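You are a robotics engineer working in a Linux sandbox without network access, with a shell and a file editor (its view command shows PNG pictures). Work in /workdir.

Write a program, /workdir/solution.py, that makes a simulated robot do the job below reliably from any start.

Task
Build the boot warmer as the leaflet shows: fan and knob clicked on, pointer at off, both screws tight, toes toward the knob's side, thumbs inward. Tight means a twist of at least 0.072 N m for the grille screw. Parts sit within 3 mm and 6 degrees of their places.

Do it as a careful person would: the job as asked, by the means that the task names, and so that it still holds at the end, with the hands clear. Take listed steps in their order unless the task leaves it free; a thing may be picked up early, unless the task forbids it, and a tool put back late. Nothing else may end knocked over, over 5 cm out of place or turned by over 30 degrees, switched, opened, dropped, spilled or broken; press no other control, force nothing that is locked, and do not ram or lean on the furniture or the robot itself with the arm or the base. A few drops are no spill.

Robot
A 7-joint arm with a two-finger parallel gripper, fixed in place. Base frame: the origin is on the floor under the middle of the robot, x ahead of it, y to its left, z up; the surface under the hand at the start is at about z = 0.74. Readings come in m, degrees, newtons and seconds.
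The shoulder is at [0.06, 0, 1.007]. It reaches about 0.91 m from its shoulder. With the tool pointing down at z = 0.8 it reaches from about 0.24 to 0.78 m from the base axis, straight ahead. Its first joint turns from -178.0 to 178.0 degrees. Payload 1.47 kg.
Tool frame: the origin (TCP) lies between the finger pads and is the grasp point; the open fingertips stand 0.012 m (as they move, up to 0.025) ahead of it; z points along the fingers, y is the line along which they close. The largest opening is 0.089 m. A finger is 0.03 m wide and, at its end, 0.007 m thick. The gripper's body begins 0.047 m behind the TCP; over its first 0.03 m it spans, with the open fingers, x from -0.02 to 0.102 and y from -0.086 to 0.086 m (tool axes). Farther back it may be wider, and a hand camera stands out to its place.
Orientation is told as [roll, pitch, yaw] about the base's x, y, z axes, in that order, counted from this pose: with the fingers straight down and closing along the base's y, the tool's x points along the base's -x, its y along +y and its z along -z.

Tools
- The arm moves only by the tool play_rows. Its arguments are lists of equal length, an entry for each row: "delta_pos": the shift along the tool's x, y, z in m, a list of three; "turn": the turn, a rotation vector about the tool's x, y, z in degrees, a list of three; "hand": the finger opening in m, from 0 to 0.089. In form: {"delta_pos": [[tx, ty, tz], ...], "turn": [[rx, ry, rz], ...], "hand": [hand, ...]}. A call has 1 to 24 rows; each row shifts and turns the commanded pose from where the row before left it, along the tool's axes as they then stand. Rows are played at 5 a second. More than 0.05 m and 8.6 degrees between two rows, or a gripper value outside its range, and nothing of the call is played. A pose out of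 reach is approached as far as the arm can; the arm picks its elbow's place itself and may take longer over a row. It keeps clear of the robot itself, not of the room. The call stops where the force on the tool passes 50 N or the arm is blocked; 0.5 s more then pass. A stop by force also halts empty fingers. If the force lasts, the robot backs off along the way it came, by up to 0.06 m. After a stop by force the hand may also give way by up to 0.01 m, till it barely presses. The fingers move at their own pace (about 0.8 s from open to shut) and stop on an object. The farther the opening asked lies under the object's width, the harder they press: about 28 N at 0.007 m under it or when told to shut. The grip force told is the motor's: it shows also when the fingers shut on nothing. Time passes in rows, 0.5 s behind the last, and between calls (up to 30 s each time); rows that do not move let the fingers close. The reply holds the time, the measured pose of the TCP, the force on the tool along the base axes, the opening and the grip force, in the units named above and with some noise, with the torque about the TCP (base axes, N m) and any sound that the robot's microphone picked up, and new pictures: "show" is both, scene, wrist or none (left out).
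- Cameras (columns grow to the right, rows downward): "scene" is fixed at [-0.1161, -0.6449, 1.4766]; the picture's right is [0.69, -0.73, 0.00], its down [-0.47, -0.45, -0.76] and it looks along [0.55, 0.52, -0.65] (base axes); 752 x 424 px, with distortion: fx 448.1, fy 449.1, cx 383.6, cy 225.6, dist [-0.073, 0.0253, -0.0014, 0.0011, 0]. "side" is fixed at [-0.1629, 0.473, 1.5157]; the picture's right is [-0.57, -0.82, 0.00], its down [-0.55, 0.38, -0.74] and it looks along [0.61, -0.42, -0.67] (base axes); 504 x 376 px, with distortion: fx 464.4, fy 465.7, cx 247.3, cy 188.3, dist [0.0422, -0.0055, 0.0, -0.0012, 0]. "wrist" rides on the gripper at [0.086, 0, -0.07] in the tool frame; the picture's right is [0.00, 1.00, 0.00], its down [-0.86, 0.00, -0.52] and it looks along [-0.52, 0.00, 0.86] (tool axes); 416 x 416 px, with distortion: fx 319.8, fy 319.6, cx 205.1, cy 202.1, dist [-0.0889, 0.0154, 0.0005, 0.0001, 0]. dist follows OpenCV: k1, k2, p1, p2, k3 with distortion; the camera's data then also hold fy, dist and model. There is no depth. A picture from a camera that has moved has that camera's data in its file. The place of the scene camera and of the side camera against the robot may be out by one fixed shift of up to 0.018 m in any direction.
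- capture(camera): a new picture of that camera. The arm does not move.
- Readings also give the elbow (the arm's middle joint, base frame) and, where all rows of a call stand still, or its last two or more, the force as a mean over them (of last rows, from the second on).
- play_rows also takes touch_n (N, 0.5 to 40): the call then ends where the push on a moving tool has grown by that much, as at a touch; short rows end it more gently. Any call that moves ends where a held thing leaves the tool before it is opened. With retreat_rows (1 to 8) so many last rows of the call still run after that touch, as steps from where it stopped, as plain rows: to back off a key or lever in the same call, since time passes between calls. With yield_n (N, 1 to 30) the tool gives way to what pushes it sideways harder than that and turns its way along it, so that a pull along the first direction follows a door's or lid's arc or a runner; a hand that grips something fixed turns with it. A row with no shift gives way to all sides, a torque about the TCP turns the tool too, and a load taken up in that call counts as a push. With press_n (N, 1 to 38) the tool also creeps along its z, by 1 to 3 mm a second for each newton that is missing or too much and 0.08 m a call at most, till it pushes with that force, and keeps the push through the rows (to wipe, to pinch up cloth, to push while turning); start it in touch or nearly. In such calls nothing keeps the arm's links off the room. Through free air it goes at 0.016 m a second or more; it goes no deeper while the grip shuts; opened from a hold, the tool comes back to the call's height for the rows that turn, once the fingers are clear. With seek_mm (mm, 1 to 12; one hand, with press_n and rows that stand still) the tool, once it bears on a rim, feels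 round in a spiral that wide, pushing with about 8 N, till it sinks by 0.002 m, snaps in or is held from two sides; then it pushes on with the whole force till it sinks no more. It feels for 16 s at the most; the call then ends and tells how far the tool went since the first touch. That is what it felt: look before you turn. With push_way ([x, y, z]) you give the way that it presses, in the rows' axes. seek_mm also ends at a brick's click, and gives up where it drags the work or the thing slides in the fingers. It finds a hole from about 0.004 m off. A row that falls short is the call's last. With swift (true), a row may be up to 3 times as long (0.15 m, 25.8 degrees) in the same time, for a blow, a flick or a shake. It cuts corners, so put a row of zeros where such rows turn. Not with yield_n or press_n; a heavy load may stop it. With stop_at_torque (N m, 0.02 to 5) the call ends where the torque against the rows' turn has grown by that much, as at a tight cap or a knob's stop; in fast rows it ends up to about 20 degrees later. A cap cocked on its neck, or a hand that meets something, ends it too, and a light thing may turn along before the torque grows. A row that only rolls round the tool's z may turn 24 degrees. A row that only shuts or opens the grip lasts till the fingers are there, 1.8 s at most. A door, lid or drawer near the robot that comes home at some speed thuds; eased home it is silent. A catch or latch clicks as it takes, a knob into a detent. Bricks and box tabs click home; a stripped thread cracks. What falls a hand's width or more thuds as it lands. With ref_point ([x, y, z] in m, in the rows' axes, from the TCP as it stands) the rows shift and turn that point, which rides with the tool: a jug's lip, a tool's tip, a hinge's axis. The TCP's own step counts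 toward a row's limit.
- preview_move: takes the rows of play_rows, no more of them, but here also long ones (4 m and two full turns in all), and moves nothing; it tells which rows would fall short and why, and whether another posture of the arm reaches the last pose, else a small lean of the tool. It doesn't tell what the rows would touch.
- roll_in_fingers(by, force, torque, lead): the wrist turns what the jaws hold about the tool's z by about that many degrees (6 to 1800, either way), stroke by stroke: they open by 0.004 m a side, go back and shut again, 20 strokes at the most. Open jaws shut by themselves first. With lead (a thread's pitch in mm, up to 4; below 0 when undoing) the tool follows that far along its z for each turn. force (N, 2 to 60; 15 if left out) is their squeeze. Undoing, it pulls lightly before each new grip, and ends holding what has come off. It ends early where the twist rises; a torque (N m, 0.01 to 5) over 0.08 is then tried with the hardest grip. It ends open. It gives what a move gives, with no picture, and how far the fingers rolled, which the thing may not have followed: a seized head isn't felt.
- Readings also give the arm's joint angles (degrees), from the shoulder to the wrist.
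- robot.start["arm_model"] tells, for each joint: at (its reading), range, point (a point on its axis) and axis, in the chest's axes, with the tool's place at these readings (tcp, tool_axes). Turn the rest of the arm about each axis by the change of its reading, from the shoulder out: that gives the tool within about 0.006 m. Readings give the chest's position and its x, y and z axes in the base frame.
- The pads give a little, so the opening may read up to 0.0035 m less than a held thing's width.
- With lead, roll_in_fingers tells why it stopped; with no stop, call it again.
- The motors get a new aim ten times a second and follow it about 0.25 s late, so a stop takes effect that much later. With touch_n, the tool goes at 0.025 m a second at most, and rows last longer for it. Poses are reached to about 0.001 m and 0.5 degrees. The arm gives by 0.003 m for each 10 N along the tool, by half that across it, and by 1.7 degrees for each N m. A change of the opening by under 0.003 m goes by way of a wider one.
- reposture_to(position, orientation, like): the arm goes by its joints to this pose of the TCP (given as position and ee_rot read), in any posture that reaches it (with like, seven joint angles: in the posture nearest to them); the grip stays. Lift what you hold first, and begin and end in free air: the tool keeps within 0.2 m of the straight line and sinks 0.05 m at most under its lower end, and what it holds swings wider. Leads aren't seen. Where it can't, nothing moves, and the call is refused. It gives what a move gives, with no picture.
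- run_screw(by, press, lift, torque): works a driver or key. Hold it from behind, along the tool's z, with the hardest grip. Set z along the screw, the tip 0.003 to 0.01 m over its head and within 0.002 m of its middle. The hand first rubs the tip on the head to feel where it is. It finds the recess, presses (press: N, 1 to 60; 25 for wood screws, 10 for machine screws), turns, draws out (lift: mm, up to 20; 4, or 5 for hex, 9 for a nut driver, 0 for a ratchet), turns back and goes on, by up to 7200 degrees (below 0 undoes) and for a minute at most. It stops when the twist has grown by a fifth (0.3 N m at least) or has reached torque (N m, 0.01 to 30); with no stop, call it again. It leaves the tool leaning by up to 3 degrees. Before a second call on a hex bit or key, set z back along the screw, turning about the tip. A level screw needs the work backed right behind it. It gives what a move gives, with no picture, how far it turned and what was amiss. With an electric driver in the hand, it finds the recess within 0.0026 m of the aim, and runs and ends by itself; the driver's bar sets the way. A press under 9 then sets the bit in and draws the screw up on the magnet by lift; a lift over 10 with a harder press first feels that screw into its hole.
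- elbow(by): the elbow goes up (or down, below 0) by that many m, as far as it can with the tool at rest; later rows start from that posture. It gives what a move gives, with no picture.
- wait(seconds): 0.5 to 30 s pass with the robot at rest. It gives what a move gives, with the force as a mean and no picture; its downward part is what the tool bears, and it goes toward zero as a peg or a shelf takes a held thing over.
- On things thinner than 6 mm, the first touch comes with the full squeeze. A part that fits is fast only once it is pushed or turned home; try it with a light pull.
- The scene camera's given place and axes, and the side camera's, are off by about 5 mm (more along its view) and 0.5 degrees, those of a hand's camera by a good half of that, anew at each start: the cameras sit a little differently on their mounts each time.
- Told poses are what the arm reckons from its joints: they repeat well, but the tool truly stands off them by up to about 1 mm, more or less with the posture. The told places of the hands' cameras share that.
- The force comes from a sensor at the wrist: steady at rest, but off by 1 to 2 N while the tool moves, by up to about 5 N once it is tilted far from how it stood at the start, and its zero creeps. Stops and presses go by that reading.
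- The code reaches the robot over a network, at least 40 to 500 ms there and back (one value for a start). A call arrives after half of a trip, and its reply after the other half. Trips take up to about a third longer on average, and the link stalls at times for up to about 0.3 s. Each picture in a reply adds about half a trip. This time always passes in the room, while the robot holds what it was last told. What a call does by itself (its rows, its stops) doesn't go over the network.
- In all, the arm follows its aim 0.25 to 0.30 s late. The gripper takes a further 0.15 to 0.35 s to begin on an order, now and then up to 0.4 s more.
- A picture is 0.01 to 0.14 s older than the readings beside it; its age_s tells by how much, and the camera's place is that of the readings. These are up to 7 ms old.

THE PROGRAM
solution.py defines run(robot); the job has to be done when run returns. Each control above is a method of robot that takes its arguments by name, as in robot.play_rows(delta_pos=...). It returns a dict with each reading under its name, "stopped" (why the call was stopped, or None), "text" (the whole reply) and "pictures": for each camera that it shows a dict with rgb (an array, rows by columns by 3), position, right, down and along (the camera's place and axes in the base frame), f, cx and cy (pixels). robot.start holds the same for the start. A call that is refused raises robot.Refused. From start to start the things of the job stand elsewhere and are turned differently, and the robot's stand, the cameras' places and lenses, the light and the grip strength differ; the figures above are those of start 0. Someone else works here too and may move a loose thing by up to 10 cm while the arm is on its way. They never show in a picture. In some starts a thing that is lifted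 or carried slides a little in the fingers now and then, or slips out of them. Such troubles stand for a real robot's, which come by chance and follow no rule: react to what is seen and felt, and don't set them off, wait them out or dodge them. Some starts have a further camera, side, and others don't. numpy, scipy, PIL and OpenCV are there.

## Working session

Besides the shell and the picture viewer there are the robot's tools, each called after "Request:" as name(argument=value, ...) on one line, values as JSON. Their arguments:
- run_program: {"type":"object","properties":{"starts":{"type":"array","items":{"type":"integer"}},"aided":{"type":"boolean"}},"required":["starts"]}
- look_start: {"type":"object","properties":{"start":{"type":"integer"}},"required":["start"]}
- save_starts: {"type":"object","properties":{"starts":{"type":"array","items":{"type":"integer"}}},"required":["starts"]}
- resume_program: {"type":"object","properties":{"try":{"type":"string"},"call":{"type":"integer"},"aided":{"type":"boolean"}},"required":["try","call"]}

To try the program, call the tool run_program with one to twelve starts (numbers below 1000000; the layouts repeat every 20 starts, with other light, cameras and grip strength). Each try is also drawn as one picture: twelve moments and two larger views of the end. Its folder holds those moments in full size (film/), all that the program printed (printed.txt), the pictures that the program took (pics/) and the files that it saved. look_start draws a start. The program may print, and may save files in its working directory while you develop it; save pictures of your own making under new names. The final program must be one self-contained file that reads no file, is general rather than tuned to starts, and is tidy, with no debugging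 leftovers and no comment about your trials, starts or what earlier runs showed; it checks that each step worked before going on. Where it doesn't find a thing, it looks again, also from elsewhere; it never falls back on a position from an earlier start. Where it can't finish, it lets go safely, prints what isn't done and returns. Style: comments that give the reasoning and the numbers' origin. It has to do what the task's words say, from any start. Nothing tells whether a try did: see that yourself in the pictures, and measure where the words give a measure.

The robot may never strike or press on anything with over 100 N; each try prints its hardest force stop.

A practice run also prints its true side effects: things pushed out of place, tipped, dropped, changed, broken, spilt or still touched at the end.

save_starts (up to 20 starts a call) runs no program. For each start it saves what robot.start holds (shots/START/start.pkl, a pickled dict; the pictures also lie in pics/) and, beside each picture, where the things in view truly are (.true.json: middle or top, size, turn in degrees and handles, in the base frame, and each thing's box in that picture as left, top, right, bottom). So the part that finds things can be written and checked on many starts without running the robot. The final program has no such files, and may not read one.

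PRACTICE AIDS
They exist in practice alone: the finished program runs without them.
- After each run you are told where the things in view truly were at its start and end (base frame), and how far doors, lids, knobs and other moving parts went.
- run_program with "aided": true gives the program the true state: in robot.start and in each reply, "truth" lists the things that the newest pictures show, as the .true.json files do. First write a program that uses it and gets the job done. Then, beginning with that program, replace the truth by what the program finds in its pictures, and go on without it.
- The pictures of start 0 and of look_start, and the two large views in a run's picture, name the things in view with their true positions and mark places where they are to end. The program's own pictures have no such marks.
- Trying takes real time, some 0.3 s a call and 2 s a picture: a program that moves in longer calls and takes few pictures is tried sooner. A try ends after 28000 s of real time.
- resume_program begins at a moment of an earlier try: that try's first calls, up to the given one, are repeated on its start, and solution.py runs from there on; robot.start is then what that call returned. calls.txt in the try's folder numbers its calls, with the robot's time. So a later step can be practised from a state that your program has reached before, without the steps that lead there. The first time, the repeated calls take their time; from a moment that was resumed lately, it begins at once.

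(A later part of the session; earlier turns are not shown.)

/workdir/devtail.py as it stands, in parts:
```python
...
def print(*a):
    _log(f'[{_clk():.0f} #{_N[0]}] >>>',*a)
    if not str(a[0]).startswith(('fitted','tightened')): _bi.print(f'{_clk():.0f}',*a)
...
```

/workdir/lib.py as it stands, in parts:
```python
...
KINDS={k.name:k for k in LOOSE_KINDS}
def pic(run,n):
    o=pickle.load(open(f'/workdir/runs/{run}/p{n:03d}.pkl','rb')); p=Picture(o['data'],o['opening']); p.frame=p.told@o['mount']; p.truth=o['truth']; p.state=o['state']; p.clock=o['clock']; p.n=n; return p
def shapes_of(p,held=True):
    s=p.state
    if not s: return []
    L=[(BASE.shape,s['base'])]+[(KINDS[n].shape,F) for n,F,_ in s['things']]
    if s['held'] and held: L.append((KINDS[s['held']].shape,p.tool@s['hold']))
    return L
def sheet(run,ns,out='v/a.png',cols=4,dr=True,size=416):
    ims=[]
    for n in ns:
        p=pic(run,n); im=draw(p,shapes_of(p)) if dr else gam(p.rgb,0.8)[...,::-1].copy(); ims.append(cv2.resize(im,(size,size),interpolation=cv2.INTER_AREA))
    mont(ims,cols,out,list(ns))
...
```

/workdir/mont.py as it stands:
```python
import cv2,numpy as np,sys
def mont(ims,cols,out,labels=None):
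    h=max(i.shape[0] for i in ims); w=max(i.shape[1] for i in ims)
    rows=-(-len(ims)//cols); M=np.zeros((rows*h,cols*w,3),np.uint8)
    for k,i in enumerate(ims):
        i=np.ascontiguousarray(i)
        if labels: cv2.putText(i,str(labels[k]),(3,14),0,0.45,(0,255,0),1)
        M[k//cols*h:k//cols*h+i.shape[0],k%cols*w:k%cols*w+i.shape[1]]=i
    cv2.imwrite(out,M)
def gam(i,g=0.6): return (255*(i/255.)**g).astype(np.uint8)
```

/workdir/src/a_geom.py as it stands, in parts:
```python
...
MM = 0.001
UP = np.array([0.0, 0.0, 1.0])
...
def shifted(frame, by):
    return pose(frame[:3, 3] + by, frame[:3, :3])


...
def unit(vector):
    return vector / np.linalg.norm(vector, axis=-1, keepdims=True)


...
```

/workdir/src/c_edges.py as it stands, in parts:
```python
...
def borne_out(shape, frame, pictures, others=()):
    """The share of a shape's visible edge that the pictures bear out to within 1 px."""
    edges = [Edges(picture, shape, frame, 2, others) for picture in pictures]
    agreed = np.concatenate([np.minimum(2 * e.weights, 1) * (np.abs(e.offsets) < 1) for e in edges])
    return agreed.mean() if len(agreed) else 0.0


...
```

```bash
cd /workdir && cat src/j_job.py; cat devtail.py x_log.py build.py res.py lib.py L.sh C.sh
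```

```text
# ---------------------------------------------------------------- the job

# Where a part meets the rim instead of going in, it is tried beside that. The mates' chamfers catch it
# within 1.4 mm. Offsets are along the pads and across them in mm, and about the upright in degrees.
RETRIES = [(0, 0, 0), (1.8, 0, 0), (-1.8, 0, 0), (0, 1.8, 0), (0, -1.8, 0), (0, 0, 4), (0, 0, -4), (3.6, 0, 0), (-3.6, 0, 0),
           (1.8, 1.8, 0), (-1.8, -1.8, 0), (1.8, -1.8, 0), (-1.8, 1.8, 0)]
HANDLE, GRIP_BEHIND = 33 * MM, 50 * MM  # the driver's width where it is held, and how far behind its neck that is
TWIST = 0.2  # N m: nearly three times the 0.072 asked for, as the wrist's reading is good to about 0.03


def driver_hold(lean, grip):
    """The driver's pose in the tool frame, when the middle of its handle is so far ahead of the TCP."""
    return pose(grip * UP, rotation([0, lean, 0])) @ pose(GRIP_BEHIND * UP)


def levered(tip, yaw, tilt, slope, pivot):
    """The tool pose for a driver whose tip is at a point and which points toward yaw and down by slope,
    when its handle turns between the pads about pivot (in the tool frame)."""
    axes, slope = tool_axes(yaw, tilt), np.radians(slope)
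    along = spin(yaw)[:3, 0] * np.cos(slope) - UP * np.sin(slope)
    return pose(tip - (SHAFT + GRIP_BEHIND) * along - axes @ pivot, axes)


class Job(Handling):

    def __init__(self, robot):
        super().__init__(robot)
        self.seats = leaflet_steps()
        self.loose_screws = [seat for seat in self.seats if seat.kind is SCREW]

    def attempt(self, step, *arguments):
        """Does a step, again after each setback, eight times at the most."""
        for attempt in range(8):
            try:
                if attempt:
                    self.recover()
                return step(attempt, *arguments)
            except Setback as setback:
                print(f"setback: {setback}")
        raise Setback("too many setbacks")

    def build(self):
        self.survey()
        for seat in self.seats:
            if seat.kind is KNOB:
                self.attempt(self.tighten_screws)
            self.attempt(self.fit_part, seat)
            print(f"fitted: {seat.kind.name}")

    def loose(self, kind, attempt):
        """The loose things of a kind; if none is known, they are looked for."""
        if all(thing.fitted for thing in self.bench.of(kind)):
            self.look_everywhere([kind], attempt)
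        found = [thing for thing in self.bench.of(kind) if not thing.fitted]
        if not found:
            raise Setback(f"no {kind.name} was found")
        return found

    def check_base(self, picture, reaches):
        """Finds the base afresh, since it stands loose and the arm's errors change with its posture."""
        others = self.bench.shapes(but=[self.bench.base])
        if self.held:
            others.append((self.held.kind.shape, picture.tool @ self.hold))
        frame, share = fit(BASE.shape, self.bench.base.frame, [picture], LEVEL, reaches, others)
        if share > 0.25:
            self.bench.move_base(frame)
        return share

    # -- parts

    def plan(self, seat, things, ignore=()):
        best = NO_WAY
        for thing in things:
            best = self.planner.to_seat(thing, seat, ignore, best)
        return best

    def fit_part(self, attempt, seat):
        things = self.loose(seat.kind, attempt)
        way = self.plan(seat, things)
        if not way.grasp:
            near = [thing.frame for thing in things] + [self.bench.base.frame @ seat.frame]
            if not self.clear_way(lambda ignore: self.plan(seat, things, ignore).grasp, near):
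                thing = things[attempt % len(things)]
                self.shift(thing, lambda stand_in: self.planner.to_seat(stand_in, seat, [thing]).cost)
            way = self.plan(seat, self.loose(seat.kind, attempt))
        if not way.grasp:
            raise Setback(f"no way was found to fit the {seat.kind.name}")
        goal = inverse(self.bench.base.frame) @ way.goal
        self.take(way)
        self.insert(seat, goal, way.short)
        thing = self.let_go(3 * MM)
        thing.frame, thing.fitted = self.bench.base.frame @ goal, True
        self.go(raised(self.arm.aim, 0.045), stride=0.015)
        self.rise()
        self.check_seated(thing)
        seat.thing = thing

    def insert(self, seat, goal, short):
        """Takes the held part to its seat; goal is its pose there, in the base's frame."""
        def tool(above, offset=(0, 0, 0)):
            frame = self.bench.base.frame @ goal
            across = unit((frame @ inverse(self.hold))[:3, 1] * [1, 1, 0])
            by = MM * (offset[0] * np.cross(across, UP) + offset[1] * across) + above * UP
            return shifted(frame, by) @ spin(offset[2]) @ inverse(self.hold)

        self.travel(tool(seat.depth + 0.012))
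        picture = self.arm.look()
        self.check_hold(picture)
        self.check_base(picture, (10, 6, 4, 3, 2))
        self.go(tool(seat.depth + 0.012))
        for offset in RETRIES:
            picture = self.arm.look()
            self.check_hold(picture)
            self.check_base(picture, (4, 3, 2))
            self.go(tool(seat.depth + 0.005, offset))
            if self.press_home(seat, tool(0, offset), short):
                return
            self.go(raised(self.arm.aim, tool(seat.depth + 0.007)[2, 3] - self.arm.aim[2, 3]), stride=0.01)
        raise Setback(f"the {seat.kind.name} did not go in")

    def press_home(self, seat, home, short):
        """Lowers the part by touch, with more force where it rubs or has to click. Tells whether it went in."""
        self.arm.heard = ""
        for force in (3, 7, 12, 20):
            self.arm.move(raised(home, short or -(2 + force / 3) * MM), touch=force, stride=3.5 * MM)
            self.check_grip()
            left = self.arm.tool[2, 3] - home[2, 3] - short
            if left < 1.5 * MM and (self.arm.heard or not seat.clicks):
                return True
            if force > 3 and left > seat.depth - short - 3 * MM:
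                break
        return False

    def check_seated(self, thing):
        picture = self.arm.look()
        self.check_base(picture, (6, 4, 3, 2))

    # -- screws

    def driver_grasp(self, driver, ignore=()):
        """From above, across the handle, with the tool's x toward the tip and the fingertips 6 mm over the bench.

        The handle is round, so the hand may lean away from what stands close by. None if there is no room.
        """
        space, middle = Space(self.bench.all(but=[driver, *ignore])), carry(driver.frame, -GRIP_BEHIND * UP)
        for roll in (0, 6, -6, 12, -12):
            axes = tool_axes(heading(driver.frame[:3, 2])) @ rotation([roll, 0, 0])
            tool = pose(middle - axes[:, 2] * (tip_depth(HANDLE) - (10 - abs(roll) / 4) * MM), axes)
            grasp = Grasp(HANDLE, inverse(tool) @ driver.frame, 0)
            if self.planner.pick_room(grasp, driver.frame, space) > 1.5 * MM:
                return grasp
        return None

    def in_socket(self, outward, height, share):
        """The tool's pose with the driver's tip at a boot socket, so far outward and so high (mm), and a share of the
        way from square to the fingers to along them.

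        At first the tool leans 47 degrees toward the tip, so that the handle stays clear of the base.
        """
        base = self.bench.base.frame
        tip = carry(base, np.array([-outward, BOOT_SOCKETS[0][1], height]) * MM)
        return levered(tip, heading(-base[:3, 0]), -47 * (1 - share), 50 + 40 * share, 14.5 * MM * UP)

    def lay_down(self, home, pivot):
        """The tool's poses while the driver's tip rests on the bench and the handle is lowered."""
        tip, yaw = [*carry(home, SHAFT * UP)[:2], TABLE + MM], heading(home[:3, 2])
        return [levered(tip, yaw, 45 * (1 - share), 45 - 38 * share, pivot) for share in np.linspace(0, 1, 11)]

    def driver_home(self, home, ignore=()):
        """The place nearest the driver's own where the hand has room to lay it down and open, or None."""
        space, aside = Space(self.bench.all(but=ignore)), unit(np.cross(UP, home[:3, 2]))
        for across, along in sorted(itertools.product((0, 12, -12, 24, -24), (0, 20, -20)), key=np.linalg.norm):
            place = shifted(home, MM * (across * aside + along * np.cross(aside, UP)))
            poses, body = self.lay_down(place, 20 * MM * UP), carry(place, DRIVER.shape.skin)
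            if (self.bench.top.distance(body).max() < -0.01 or across == along == 0) and space.room(body + 5 * MM * UP) > 3 * MM \
                    and all(space.hand_room(tool, HANDLE + 0.01) > 2 * MM for tool in poses):
                return place
        return None

    def driver_has_room(self, driver, ignore=()):
        space = Space(self.bench.all(but=[driver, *ignore]))
        return self.driver_grasp(driver, ignore) and self.driver_home(self.homes[DRIVER], [driver, *ignore]) is not None \
            and all(space.hand_room(self.in_socket(110, -18, share), HANDLE) > 3 * MM for share in np.linspace(0, 1, 11))

    def follow_driver(self):
        """Finds how the driver leans, to some 5 degrees, and how it has slid, by its yellow neck; its steel is too faint."""
        picture = self.arm.look()
        mask = np.ones_like(picture.clear)

        def match(state):
            return colour_match(DRIVER, picture.tool @ driver_hold(*state), [picture], [mask])

        rough = max(itertools.product(range(-20, 105, 4), (4 * MM, 12 * MM, 20 * MM)), key=match)
        best = max(itertools.product(rough[0] + np.arange(-4, 4.1), rough[1] + np.arange(-6, 6.1, 2) * MM), key=match)
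        if match(best) < 0.3:
            raise Setback("the screwdriver was not seen in the hand")
        self.hold = driver_hold(*best)
        return best

    def take_driver(self, attempt):
        driver = self.loose(DRIVER, attempt)[0]
        if DRIVER not in self.handled:
            self.homes[DRIVER] = driver.frame
        if not self.driver_has_room(driver):
            self.clear_way(lambda ignore: self.driver_has_room(driver, ignore), [driver.frame, self.bench.base.frame])
        grasp = self.driver_grasp(driver)
        if not grasp:
            raise Setback("the hand has no room at the screwdriver")
        self.take(Transfer(0, driver, grasp))
        self.arm.grip(0)
        self.held_opening = self.arm.opening

    def set_driver_straight(self):
        """Levers the driver round between the pads till it points along the fingers.

        Its tip goes into a boot socket, whose walls are 71.6 and 112.4 mm from the base's middle, and the hand swings
        over it. It ends against the outer wall, 1.2 mm farther than the shaft allows, since it springs back by that.
        """
        def tip_at(outward, height):
            tool, point = self.in_socket(outward, height, 1 - slant), np.array([-outward, BOOT_SOCKETS[0][1], height]) * MM
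            return shifted(tool, carry(self.bench.base.frame, point) - carry(tool @ self.hold, SHAFT * UP))

        slant = np.clip(np.degrees(np.arctan2(self.hold[0, 2], self.hold[2, 2])) / 87, 0, 1)
        self.travel(tip_at(92 - 26 * slant, 46))
        self.check_base(self.arm.look(), (10, 6, 4, 3, 2))
        self.go(tip_at(92 - 26 * slant, 46))
        self.go(tip_at(92 + 14 * slant, -16), touch=4)
        if slant < 0.1:
            self.go(self.in_socket(66, -18, 1))
        for share in np.linspace(1 - slant, 1, 2 + int(9 * slant))[1:]:
            self.go(self.in_socket(110.8, -18, share))
        self.go(self.in_socket(98, -18, 1))
        self.go(raised(self.arm.aim, 0.06))
        lean, grip = self.follow_driver()
        if abs(lean) > 12:
            raise Setback("the screwdriver did not come straight")
        self.hold = driver_hold(0, grip)

    def drive(self, seat):
        """Runs a screw down with the upright driver till the wrist reads the twist, twice in a row."""
        def over(height):
            point = carry(self.bench.base.frame, [*seat.frame[:2, 3], height])
            return pose(point + (self.hold[2, 3] + SHAFT) * UP, tool_axes(azimuth(point)))

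        self.travel(over(0.04))
        self.go(over(0.04))
        self.check_base(self.arm.look(), (6, 4, 3, 2))
        self.go(over(0.024))
        if self.arm.move(over(-0.004), touch=2, stride=1.5 * MM):
            raise Setback("the screwdriver did not meet the screw's head")
        self.go(raised(self.arm.aim, 6 * MM))
        tight = 0
        for _ in range(10):
            self.arm.note(self.robot.run_screw(by=3000, press=6, lift=4, torque=TWIST))
            self.arm.aim, reply = self.arm.tool, self.arm.reply
            self.check_grip()
            tight = tight + 1 if "twist" in str(reply["stopped"]) else 0
            if tight > 1 and reply["turned"] < 90 or reply["stopped"] and not tight:
                break
        # The driver has leant over a little meanwhile; its tip is at the screw.
        tip = carry(inverse(self.arm.tool) @ self.bench.base.frame, [*seat.frame[:2, 3], 0.01])
        self.hold = driver_hold(np.degrees(tip[0] / (SHAFT + GRIP_BEHIND)), self.hold[2, 3] - GRIP_BEHIND)
        self.go(raised(self.arm.aim, 0.02))
        if tight < 2:
            raise Setback(f"a screw did not come tight ({reply['stopped']})")

    def put_driver_back(self):
        self.rise()
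        home = self.driver_home(self.homes[DRIVER])
        if home is None:
            raise Setback("the screwdriver's place is taken")
        first, *arc = self.lay_down(home, self.follow_driver()[1] * UP)
        self.travel(raised(first, 0.02))
        self.go(raised(first, 0.02))
        self.arm.move(raised(first, -6 * MM), touch=1.5, stride=3 * MM)
        for tool in arc:
            self.go(tool)
        self.arm.move(raised(self.arm.aim, -0.012), touch=3, stride=3 * MM)
        self.let_go(5 * MM).frame = home
        self.rise()

    def recover(self):
        """The driver is kept in the hand after a setback, unless it has been lost."""
        if self.held and self.held.kind is DRIVER and self.grips():
            self.rise()
        else:
            super().recover()

    def tighten_screws(self, attempt):
        if self.loose_screws and not self.held:
            self.take_driver(attempt)
        while self.loose_screws:
            self.set_driver_straight()
            self.drive(self.loose_screws[0])
            self.loose_screws.pop(0)
            print("tightened: screw")
        self.put_driver_back()


def run(robot):
    job = Job(robot)
    try:
        job.build()
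        job.rise_to_survey()
    except Setback as setback:
        print(f"not done: {setback}")


# ======== development only
import pickle as _pk, time as _tm, os as _os, builtins as _bi, traceback as _tb
_L=open('log.txt','w'); _J=[None]; _N=[0,0]; _depth=[0]
def _log(*a): _bi.print(*a,file=_L,flush=True)
def _clk(): return _J[0].arm.reply['clock'] if _J[0] and hasattr(_J[0],'arm') else 0
def print(*a):
    _log(f'[{_clk():.0f} #{_N[0]}] >>>',*a)
    if not str(a[0]).startswith(('fitted','tightened')): _bi.print(f'{_clk():.0f}',*a)
def _f(F): return f'({F[0,3]*1e3:.1f},{F[1,3]*1e3:.1f},{F[2,3]*1e3:.1f};{heading(F[:,0]):.1f})'
def _d(A,B):
    D=inverse(A)@B; return f'd{np.round(D[:3,3]*1e3,1).tolist()} r{np.round(rotation_vector(D[:3,:3]),1).tolist()}'
class _R:
    def __init__(s,r): s.r=r; s.start=r.start; s.Refused=r.Refused
    def __getattr__(s,n):
        def f(**k):
            try: o=getattr(s.r,n)(**k)
            except s.Refused as e: _log('   REFUSED',n,str(e)[:200]); raise
            _N[0]+=1
            ex=[l for l in o['text'].split('\n') if l.split(':')[0] not in ('clock','position','ee_rot','force','torque','opening','gripper_force','joint angles','elbow','chest position','chest axes','mean force',"joints allow a turn about the tool's z of")]
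            if n!='capture':
                _log(f"      #{_N[0]} {n[:4]}{len(k.get('hand',[])) or ''} {('T%g'%k['touch_n']) if 'touch_n' in k else ''} t{o['clock']:.0f} p{o['position']} {o['ee_rot']} F{o['force']} Tz{o['torque'][2]} op{o['opening']*1e3:.1f}/{o['gripper_force']} q7 {o['joint angles'][6]:.0f}",[e[:160] for e in ex] or '')
            s.last=o; return o
        return f
def _state(j):
    b=j.bench
    return None if b is None else dict(base=b.base.frame,leaflet=b.leaflet.frame,things=[(t.kind.name,t.frame,t.fitted) for t in b.things],held=j.held and j.held.kind.name,hold=j.hold,mount=j.arm.mount)
_look=Arm.look
def _lk(self):
    p=_look(self); _N[1]+=1; o=self.robot.last; p.n=_N[1]; p.truth=o.get('truth',[])
    _pk.dump(dict(data=o['pictures']['wrist'],tool=p.tool,opening=p.opening,mount=self.mount,truth=p.truth,state=_state(_J[0]),clock=o.get('clock')),open(f'p{_N[1]:03d}.pkl','wb'))
    _log(f'      picture {_N[1]}'); j=_J[0]
    if j.held:
        t=_true(p,j.held.kind,p.tool@j.hold)
        if t: _log(f'   p{p.n} true-held',np.round(p.tool[:3,:3].T@(np.array(t['centre'])-carry(p.tool@j.hold,j.held.kind.shape.middle))*1e3,1).tolist(),'yaw',round(wrap(t['yaw']-heading((p.tool@j.hold)[:,0]),360/(j.held.kind.turns or 360))),'tilt',t['tilt'],'op',round(p.opening*1e3,1))
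    return p
def _true(p,kind,F):
    c=[t for t in p.truth if t['name']=={'grille':'fan grille','screw':'grille screw','knob':'timer knob'}.get(kind.name,kind.name) or (kind is KNOB and 'knob' in t['name'])]
    t=min(c,key=lambda t:np.linalg.norm(np.array(t['centre'])-carry(F,kind.shape.middle)),default=None)
    return t if t and np.linalg.norm(np.array(t['centre'])-carry(F,kind.shape.middle))<0.06 else None
def _mount(s,c,r,t,*a): _log('   mount',np.round(s.arm.mount[:3,3]*1e3,2),rotation_vector(s.arm.mount[:3,:3]).round(2),'missing',[k.name for k in s.bench.missing()])
Arm.look=_lk
def _wrap(cls,name,before=None,after=None):
    fn=getattr(cls,name)
    def g(self,*a,**k):
        c=before(self,*a,**k) if before else None; t=_tm.process_time()
        r=fn(self,*a,**k)
        if after: after(self,c,r,_tm.process_time()-t,*a)
        return r
    setattr(cls,name,g)
def _way(w): return 'NO WAY' if not w.grasp else f'{w.thing.kind.name} {_f(w.thing.frame)} cost {w.cost:.1f} w {w.grasp.width*1e3:.0f} gap {w.grasp.gap*1e3:.1f} tilt {tilt_of(w.grasp.tool(w.thing.frame)):.0f} skew {w.skew} tips {np.round(carry(inverse(w.grasp.hold),[0,0,tip_depth(w.grasp.width)])*1e3,1).tolist()} short {w.short*1e3:.0f}'
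_wrap(Handling,'take',lambda s,w:_log(f'[{_clk():.0f}] take',_way(w)))
for _n in ('look_around','look_everywhere','shift','set_down','recover','clear_way'): _wrap(Handling,_n,lambda s,*a,_n=_n,**k:_log(f'[{_clk():.0f}] {_n}'))
_wrap(Handling,'check_hold',lambda s,p:s.hold,lambda s,c,r,t,*a:_log(f'   hold {r:.2f}',_d(inverse(c),inverse(s.hold)) if c is not s.hold and not np.allclose(c,s.hold) else 'same',f'cpu {t:.1f}'))
_wrap(Job,'check_base',lambda s,*a:s.bench.base.frame,lambda s,c,r,t,*a:_log(f'   base {r:.2f}',_d(c,s.bench.base.frame),_f(s.bench.base.frame)))
_wrap(Job,'press_home',None,lambda s,c,r,t,seat,home,short:_log(f'   press {r} left {(s.arm.tool[2,3]-home[2,3])*1e3:.1f} short {short*1e3:.0f}'))
_wrap(Job,'follow_driver',None,lambda s,c,r,t,*a:_log('   driver lean',r[0],'G',round(r[1]*1e3),f'cpu {t:.1f}'))
_wrap(Bench,'review',lambda s,p,target=None:{t:t.frame for t in s.things},lambda s,c,r,t,p,*a:_log('   review',[f'{x.kind.name} {x.score:.2f} {gap_between(F,x.frame)[0]*1e3:.1f}mm {gap_between(F,x.frame)[1]:.0f}d' for x,F in c.items() if x.frame is not F],'GONE',[x.kind.name for x in r],f'cpu {t:.1f}'))
_wrap(Bench,'search',lambda s,*a,**k:list(s.things),lambda s,c,r,t,*a:_log('   search',[k.name for k in a[1]] if len(a[1])<9 else 'all',a[2:],[f'{x.kind.name} {x.score:.2f} {_f(x.frame)}'+('' if x.kind is DRIVER or abs(x.frame[2,2])>.99 else ' FALLEN') for x in s.things if x not in c],f'cpu {t:.1f}'))
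def _snap(s,*a):
    b=s.bench
    _pk.dump(dict(state=_state(s),bare=b.bare,top=b.top.corners,homes={k.name:v for k,v in s.homes.items()},call=_N[0],aim=s.arm.aim,hand=s.arm.hand,start={k:v for k,v in s.robot.start.items() if k!='pictures'},done=[x.thing is not None for x in s.seats],screws=len(s.loose_screws)),open(f'at{_N[0]:04d}.p','wb'))
    _log(f'[{_clk():.0f}] ==== call {_N[0]}',a[0].__name__,[x.kind.name for x in a[1:]])
_wrap(Job,'attempt',_snap); _wrap(Handling,'survey',None,_mount)
_init=Job.__init__
def _in(s,r): _J[0]=s; _init(s,r)
Job.__init__=_in
_run=run
def run(robot):
    try: _run(_R(robot))
    except Exception: _log(_tb.format_exc()); raise

def _ch(self,picture): return 0
Handling.check_hold=_ch
_go=Handling.go
def _g(self,tool,touch=None,stride=0.04):
    if self.held and stride==0.015: self.arm.look()
    _go(self,tool,touch,stride)
    if self.held and stride==0.015: self.arm.look()
Handling.go=_g
_lg=Handling.let_go
def _l(self,gap):
    t=_lg(self,gap); self.arm.look(); return t
Handling.let_go=_l
def _cs(self,thing):
    p=self.arm.look(); self.check_base(p,(6,4,3,2)); t=_true(p,thing.kind,thing.frame)
    _log(f'   p{p.n} true-seat',t and (np.round((np.array(t['centre'])-thing.middle)*1e3,1).tolist(),round(wrap(t['yaw']-heading(thing.frame[:,0]),360/(thing.kind.turns or 360))),t['tilt']))
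Job.check_seated=_cs
def _at(self,step,*a):
    _snap(self,step,*a)
    for attempt in range(5):
        try:
            if attempt: self.recover()
            return step(attempt,*a)
        except Setback as e: print('setback',e)
    raise Setback('too many')
Job.attempt=_at
import glob,sys
src='\n\n'.join(open(f).read().strip('\n')+'\n' for f in sorted(glob.glob('/workdir/src/*.py')))
if 'final' not in sys.argv: src+=open('/workdir/devtail.py').read()
for a in sys.argv[1:]:
    if a.endswith('.py'): src+=open(a).read()
open('/workdir/solution.py','w').write(src); compile(src,'solution.py','exec'); print(len(src.split('\n')),'lines')
"""res.py run call [patches]: builds solution.py that continues from the snapshot at<call>.p; prints the call to resume from"""
import sys,base64,zlib,subprocess,re,glob
run,call=sys.argv[1],int(sys.argv[2])
blob=base64.b64encode(zlib.compress(open(f'runs/{run}/at{call:04d}.p','rb').read())).decode()
calls=[int(m[1]) for m in re.finditer(r'^      #(\d+) ',open(f'runs/{run}/log.txt').read(),re.M) if int(m[1])<=call]
open('x_res.py','w').write(f'''
_BLOB={blob!r}
def _load(robot):
    import base64,zlib
    S=_pk.loads(zlib.decompress(base64.b64decode(_BLOB))); st=S['state']; r=_R(robot); now=robot.start; r.start=S['start']
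    j=Job(r); j.arm.note(now); j.arm.aim=S['aim']; j.arm.hand=S['hand']; j.arm.mount=st['mount']; _N[0]={calls[-1]}
    K={{k.name:k for k in LOOSE_KINDS}}; b=Bench.__new__(Bench); b.base=Thing(BASE,st['base']); b.leaflet=Thing(LEAFLET,st['leaflet']); b.things=[]; b.bare=S['bare']; b.top=Solid(S['top'])
    for n,F,f in st['things']: t=Thing(K[n],F); t.fitted=f; b.things.append(t)
    j.bench=b; j.planner=Planner(j.arm.chain,b); j.homes={{K[k]:v for k,v in S['homes'].items()}}
    for seat,d in zip(j.seats,S['done']):
        if d: seat.thing=min([t for t in b.things if t.kind is seat.kind],key=lambda t:apart(t.frame,b.base.frame@seat.frame))
    j.loose_screws=j.loose_screws[2-S['screws']:]
    return j
def _go_on(j):
    for seat in j.seats:
        if seat.kind is KNOB and j.loose_screws: j.attempt(j.tighten_screws)
        if not seat.thing: j.attempt(j.fit_part,seat)
def run(robot):
    try: _go_on(_load(robot))
    except Exception: _log(_tb.format_exc()); raise
''')
subprocess.run(['python3','build.py','x_res.py']+sys.argv[3:]); print('resume from call',calls[-1])
import sys,glob,pickle,json,time
for _f in sorted(glob.glob('/workdir/src/*.py')): exec(compile(open(_f).read(),_f,'exec'))
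from mont import mont,gam
def cam_in_tool(st):
    m=st['arm_model']; A=np.array(st['chest axes']).T
    T=pose(A@m['tcp']+st['chest position'],Rotation.from_matrix(A@np.array(m['tool_axes']).T).as_matrix())
    return inverse(T)@Picture(st['pictures']['wrist']).told
CIT=cam_in_tool(pickle.load(open('/workdir/shots/0/start.pkl','rb')))
def load(f,mount=np.eye(4)):
    o=pickle.load(open(f,'rb')); p=Picture(o['pictures']['wrist'],o.get('arm',{}).get('opening',0.089))
    p.frame=p.told@mount; p.truth=o.get('truth',[]); return p
def overlay(p,shape,frame,size=280,g=0.75,others=(),half=None):
    c=p.project(carry(frame,shape.middle)); u=p.project(carry(frame,shape.corners)); h=half or max(18,np.abs(u-c).max()*1.15); k=size/2/h
    im=cv2.warpAffine(gam(p.rgb,g)[...,::-1].copy(),np.array([[k,0,size/2-k*c[0]],[0,k,size/2-k*c[1]]]),(size,size),flags=cv2.INTER_CUBIC)
    e=Edges(p,shape,frame,2,others)
    for q,w,o in zip(p.project(carry(frame,e.points)),e.weights,e.offsets):
        cv2.circle(im,tuple(((q-c)*k*8+size*4).astype(int)),8,(0,255,0) if abs(o)<.7 and w>.3 else (0,0,255),-1,cv2.LINE_AA,3)
    return im
def draw(p,shapes,g=0.8):
    im=gam(p.rgb,g)[...,::-1].copy()
    for sh,F in shapes:
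        if not p.shows(carry(F,sh.corners)).any(): continue
        e=Edges(p,sh,F,2,[s for s in shapes if s[1] is not F])
        for q,w,o in zip(p.project(carry(F,e.points)),e.weights,e.offsets): cv2.circle(im,tuple((q*8).astype(int)),4,(0,255,0) if abs(o)<1 and w>.3 else (0,0,255),-1,cv2.LINE_AA,3)
    return im
def xyy(F): return (np.round(F[:3,3]*1000,1).tolist(),round(float(heading(F[:,0])),1))
KINDS={k.name:k for k in LOOSE_KINDS}
def pic(run,n):
    o=pickle.load(open(f'/workdir/runs/{run}/p{n:03d}.pkl','rb')); p=Picture(o['data'],o['opening']); p.frame=p.told@o['mount']; p.truth=o['truth']; p.state=o['state']; p.clock=o['clock']; p.n=n; return p
def shapes_of(p,held=True):
    s=p.state
    if not s: return []
    L=[(BASE.shape,s['base'])]+[(KINDS[n].shape,F) for n,F,_ in s['things']]
    if s['held'] and held: L.append((KINDS[s['held']].shape,p.tool@s['hold']))
    return L
def sheet(run,ns,out='v/a.png',cols=4,dr=True,size=416):
    ims=[]
    for n in ns:
        p=pic(run,n); im=draw(p,shapes_of(p)) if dr else gam(p.rgb,0.8)[...,::-1].copy(); ims.append(cv2.resize(im,(size,size),interpolation=cv2.INTER_AREA))
    mont(ims,cols,out,list(ns))
def job_at(run,call):
    S=pickle.load(open(f'/workdir/runs/{run}/at{call:04d}.p','rb')); st=S['state']
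    class R: start=S['start']
    j=Job(R); j.arm.mount=st['mount']; b=Bench.__new__(Bench); b.base=Thing(BASE,st['base']); b.leaflet=Thing(LEAFLET,st['leaflet']); b.things=[]; b.bare=S['bare']; b.top=Solid(S['top'])
    for n,F,f in st['things']: t=Thing(KINDS[n],F); t.fitted=f; b.things.append(t)
    j.bench=b; j.planner=Planner(j.arm.chain,b); j.homes={KINDS[k]:v for k,v in S['homes'].items()}; return j
#!/bin/bash
# L.sh run [from] [to]: log without calls
grep -v "^      #" runs/$1/log.txt | grep -v "^      pic" | grep -v "==== call" | sed 's/GONE \[\] cpu.*//; s/ r\[-\?0.0, -\?0.0, / r[/; s/, 0.0\] r/] r/' | sed -n "${2:-1},${3:-999}p" | cut -c1-${4:-170}
#!/bin/bash
# C.sh run from to : calls
awk -v a=$2 -v b=$3 '{ if (match($0,/^      #[0-9]+/)) n=substr($1,2)+0; if (n>=a && n<=b) print }' runs/$1/log.txt | grep -v "^      pic" | sed 's/^ *//; s/stopped in row [0-9]*: //; s/; the commanded pose.*//; s/the force on the tool changed by as much as was asked/TOUCH/; s/, /,/g' | cut -c1-${4:-260}
```

```bash
cd /workdir; ls runs | tail -30; cat > t1.py <<'E'
from lib import *
sheet('032_start3',[20,28,36,44,74,82,98,114,130,146,162,23],cols=4,dr=False,size=340)
E
python3 t1.py
```

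```text
023_start2
023_start3
023_start4
023_start5
023_start6
023_start7
023_start8
023_start9
024_start0
025_start0
026_start0
027_start0
028_start0
029_start11
029_start15
029_start4
029_start7
030_start0
030_start11
030_start15
030_start4
031_start0
031_start11
031_start15
031_start4
032_start1
032_start2
032_start3
032_start5
033_start3
```

View /workdir/v/a.png

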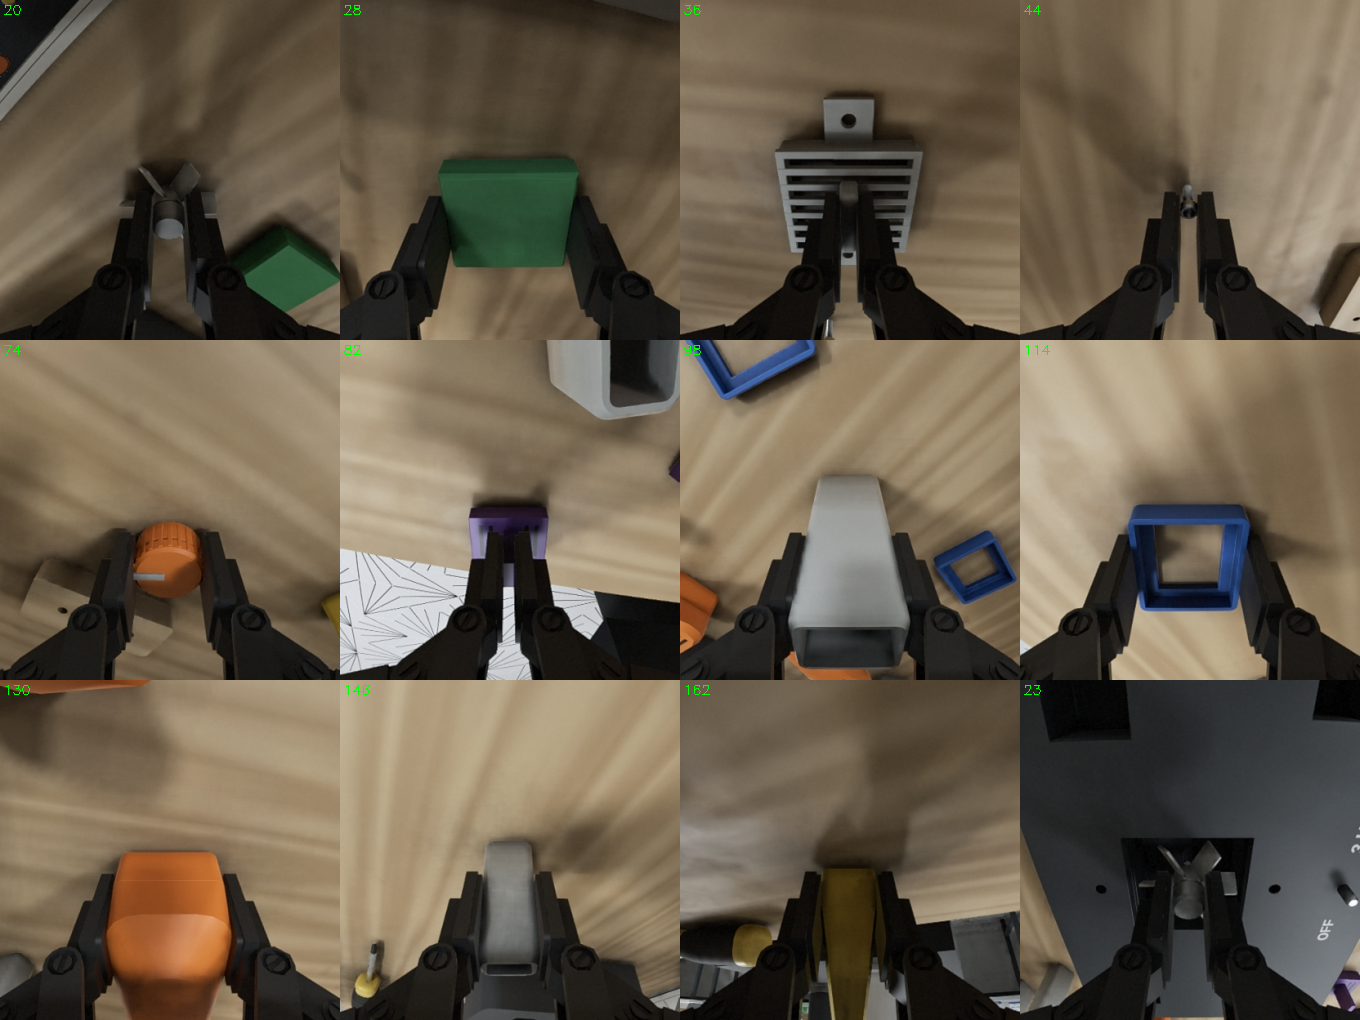

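```bash
cd /workdir && cat > t2.py <<'E'
from lib import *
import re
def scan(p,shape,frame,others):
    tool=p.tool; y=tool[:3,1]; down=-unit(UP-y*y[2])
    ss=np.arange(-2,12.1,0.5)
    sh=np.array([borne_out(shape,shifted(frame,s*MM*down),[p],others) for s in ss])
    return ss,sh
for run in sys.argv[1:]:
    n=len(glob.glob(f'runs/{run}/p*.pkl')); prev=None; line=''
    for i in range(1,n+1):
        p=pic(run,i); s=p.state
        if not s or not s['held'] or s['held']=='screwdriver':
            if line: print(line); line=''
            continue
        k=KINDS[s['held']]; t=time.time()
        ss,sh=scan(p,k.shape,p.tool@s['hold'],shapes_of(p,False))
        if not line: line=f"{run[4:]} p{i} {k.name[:9]:9s}"
        line+=f" | {ss[sh.argmax()]:4.1f} {sh.max():.2f} ({sh[np.abs(ss)<1.1].max():.2f}/{sh[np.abs(ss-ss[sh.argmax()])>1.6].max():.2f})"
    if line: print(line)
E
time python3 t2.py 032_start3 032_start1 032_start2 032_start5 031_start0 031_start4 | cut -c1-200
```

```text
start3 p20 fan wheel |  0.0 0.63 (0.63/0.22) |  0.0 0.57 (0.57/0.21) |  0.0 0.76 (0.76/0.28) |  0.0 0.88 (0.88/0.13)
start3 p28 filter pa | -0.5 0.91 (0.91/0.27) | -0.5 0.97 (0.97/0.28) | -0.5 0.92 (0.92/0.23) | -0.5 0.91 (0.91/0.24)
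start3 p36 grille    | -1.0 0.72 (0.72/0.26) | -1.0 0.67 (0.67/0.32) | -1.0 0.71 (0.71/0.41) | -1.0 0.80 (0.80/0.36)
start3 p44 screw     |  0.0 0.53 (0.53/0.35) | -0.5 0.60 (0.60/0.40) | -1.5 0.69 (0.67/0.66) | -1.0 0.70 (0.70/0.66)
start3 p52 screw     |  1.0 0.59 (0.59/0.31) |  1.0 0.84 (0.84/0.59) |  1.5 0.56 (0.53/0.54) |  1.0 0.83 (0.83/0.70) |  1.5 0.68 (0.65/0.54)
start3 p74 knob      |  0.0 0.72 (0.72/0.26) |  0.0 0.71 (0.71/0.21) |  0.0 0.67 (0.67/0.20) |  0.0 0.67 (0.67/0.21)
start3 p82 scent pod |  0.0 0.55 (0.55/0.41) |  0.0 0.50 (0.50/0.40) |  0.0 0.48 (0.48/0.44) |  0.0 0.53 (0.53/0.48)
start3 p90 scent pod |  0.5 0.54 (0.54/0.45) |  0.0 0.57 (0.57/0.46) |  4.0 0.42 (0.11/0.39) |  5.0 0.50 (0.10/0.44)
start3 p98 boot tube | -0.5 0.69 (0.69/0.35) | -0.5 0.66 (0.66/0.36) | -0.5 0.58 (0.58/0.37) | -0.5 0.53 (0.53/0.29)
start3 p106 boot tube |  0.0 0.54 (0.54/0.49) |  0.0 0.43 (0.43/0.37) | -1.0 0.64 (0.64/0.63) | -1.0 0.64 (0.64/0.61)
start3 p114 drip coll | -0.5 0.65 (0.65/0.29) | -0.5 0.64 (0.64/0.31) | -0.5 0.62 (0.62/0.27) | -0.5 0.62 (0.62/0.27)
start3 p122 drip coll |  0.0 0.68 (0.68/0.34) |  0.0 0.66 (0.66/0.35) |  2.5 0.45 (0.29/0.31) |  2.5 0.43 (0.28/0.30)
start3 p130 boot nozz |  1.5 0.83 (0.80/0.57) |  1.5 0.83 (0.79/0.55) |  0.5 0.81 (0.81/0.53) |  0.5 0.81 (0.81/0.54)
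start3 p138 boot nozz | -0.5 0.97 (0.97/0.49) | -0.5 0.94 (0.94/0.41) | -0.5 0.93 (0.93/0.48) |  0.0 0.80 (0.80/0.47)
start3 p146 glove tub | -0.5 0.73 (0.73/0.32) | -0.5 0.71 (0.71/0.27) | -0.5 0.69 (0.69/0.36) | -0.5 0.61 (0.61/0.28)
start3 p154 glove tub | -0.5 0.64 (0.64/0.50) | -0.5 0.68 (0.68/0.52) |  0.0 0.82 (0.82/0.47) |  0.0 0.74 (0.74/0.43)
start3 p162 glove noz |  4.0 0.39 (0.28/0.32) | -1.0 0.56 (0.56/0.45) |  5.0 0.51 (0.49/0.49) |  4.0 0.53 (0.49/0.53)
start3 p170 glove noz | -0.5 0.55 (0.55/0.32) | -0.5 0.57 (0.57/0.31) |  0.0 0.54 (0.54/0.36) | -0.5 0.51 (0.51/0.28)
start1 p20 fan wheel |  0.0 0.51 (0.51/0.34) | -0.5 0.53 (0.53/0.19) |  0.0 0.63 (0.63/0.24) |  0.5 0.83 (0.83/0.19)
start1 p28 filter pa | -0.5 0.44 (0.44/0.20) | -1.0 0.48 (0.48/0.26) | -1.0 0.61 (0.61/0.21) | -1.0 0.60 (0.60/0.25)
start1 p36 grille    |  0.5 0.76 (0.76/0.27) |  0.5 0.77 (0.77/0.26) |  0.5 0.82 (0.82/0.27) |  0.5 0.90 (0.90/0.28)
start1 p44 screw     |  1.0 0.46 (0.46/0.34) |  1.5 0.76 (0.69/0.48) |  1.5 0.57 (0.56/0.51) |  1.5 0.45 (0.36/0.41)
start1 p52 screw     | -0.5 0.79 (0.79/0.44) | -0.5 0.71 (0.71/0.33) | -1.0 0.57 (0.57/0.49) |  0.0 0.61 (0.61/0.39)
start1 p71 knob      |  0.5 0.91 (0.91/0.18) |  0.5 0.89 (0.89/0.20) |  0.5 0.77 (0.77/0.18) |  0.5 0.78 (0.78/0.15)
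start1 p79 scent pod |  0.0 0.42 (0.42/0.39) |  0.0 0.45 (0.45/0.27) | -0.5 0.42 (0.42/0.27) |  0.0 0.50 (0.50/0.49)
start1 p87 scent pod |  0.0 0.40 (0.40/0.20) |  0.0 0.38 (0.38/0.29) |  9.0 0.27 (0.23/0.23) |  0.5 0.40 (0.40/0.37)
start1 p99 boot tube |  0.0 0.73 (0.73/0.36) |  1.0 0.65 (0.65/0.47) |  0.0 0.66 (0.66/0.40) |  0.0 0.70 (0.70/0.35)
start2 p20 fan wheel |  0.0 0.68 (0.68/0.23) | -1.0 0.67 (0.67/0.25) |  0.0 0.69 (0.69/0.34) |  0.0 0.78 (0.78/0.38)
start2 p28 filter pa | -1.0 0.88 (0.88/0.18) | -1.0 0.98 (0.98/0.15) | -1.0 0.92 (0.92/0.23) | -1.0 0.90 (0.90/0.25)
start2 p41 grille    | -1.0 0.72 (0.72/0.26) | -1.0 0.70 (0.70/0.31) | -1.0 0.73 (0.73/0.29) | -1.0 0.78 (0.78/0.27)
start2 p49 screw     |  0.5 0.69 (0.69/0.57) |  0.0 0.67 (0.67/0.34) |  0.0 0.73 (0.73/0.44) |  0.0 0.75 (0.75/0.51)
start2 p57 screw     | -0.5 0.75 (0.75/0.44) | -0.5 0.77 (0.77/0.44) | -0.5 0.75 (0.75/0.64) | -1.5 0.63 (0.62/0.51)
start5 p20 fan wheel | -0.5 0.53 (0.53/0.14) | -1.0 0.57 (0.57/0.20) | -0.5 0.63 (0.63/0.23) |  0.0 0.78 (0.78/0.16)
start5 p28 filter pa | -0.5 0.90 (0.90/0.15) |  0.0 0.82 (0.82/0.18) | -0.5 0.84 (0.84/0.13) | -0.5 0.71 (0.71/0.13)
start5 p36 grille    |  0.0 0.69 (0.69/0.25) |  0.0 0.66 (0.66/0.29) |  0.0 0.64 (0.64/0.29) |  0.0 0.74 (0.74/0.25)
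start5 p44 screw     |  0.5 0.42 (0.42/0.24) |  0.0 0.46 (0.46/0.25) |  1.0 0.71 (0.71/0.68) |  1.0 0.68 (0.68/0.47)
start5 p55 screw     |  2.0 0.40 (0.38/0.39) |  0.0 0.81 (0.81/0.63) | -0.5 0.57 (0.57/0.55) |  1.5 0.66 (0.58/0.39)
start0 p34 fan wheel |  0.0 0.49 (0.49/0.23) | -1.0 0.58 (0.58/0.18) | -0.5 0.59 (0.59/0.25) |  0.0 0.87 (0.87/0.19)
start0 p42 filter pa | -1.0 0.54 (0.54/0.18) | -1.5 0.58 (0.48/0.25) | -1.5 0.70 (0.61/0.26) | -1.0 0.78 (0.78/0.26)
start0 p50 grille    | -0.5 0.80 (0.80/0.28) | -0.5 0.76 (0.76/0.26) | -0.5 0.82 (0.82/0.23) | -0.5 0.91 (0.91/0.24)
start0 p58 screw     |  0.0 0.40 (0.40/0.29) |  0.5 0.50 (0.50/0.40) | -1.0 0.71 (0.71/0.52) |  0.5 0.66 (0.66/0.59)
start0 p68 screw     | -0.5 0.65 (0.65/0.24) |  0.0 0.78 (0.78/0.50) | -1.5 0.66 (0.60/0.60) |  0.5 0.50 (0.50/0.39)
start4 p20 fan wheel | -0.5 0.61 (0.61/0.24) | -1.0 0.60 (0.60/0.20) | -1.5 0.64 (0.63/0.32) | -0.5 0.82 (0.82/0.15)
start4 p28 filter pa | -1.0 0.47 (0.47/0.15) | -1.0 0.49 (0.49/0.15) | -1.5 0.53 (0.38/0.21) | -2.0 0.52 (0.34/0.27)
start4 p36 grille    | -1.0 0.70 (0.70/0.41) | -1.5 0.61 (0.60/0.46) | -1.0 0.68 (0.68/0.38) | -1.0 0.75 (0.75/0.44)
real	0m27.734s
user	0m25.779s
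sys	0m0.547s
```

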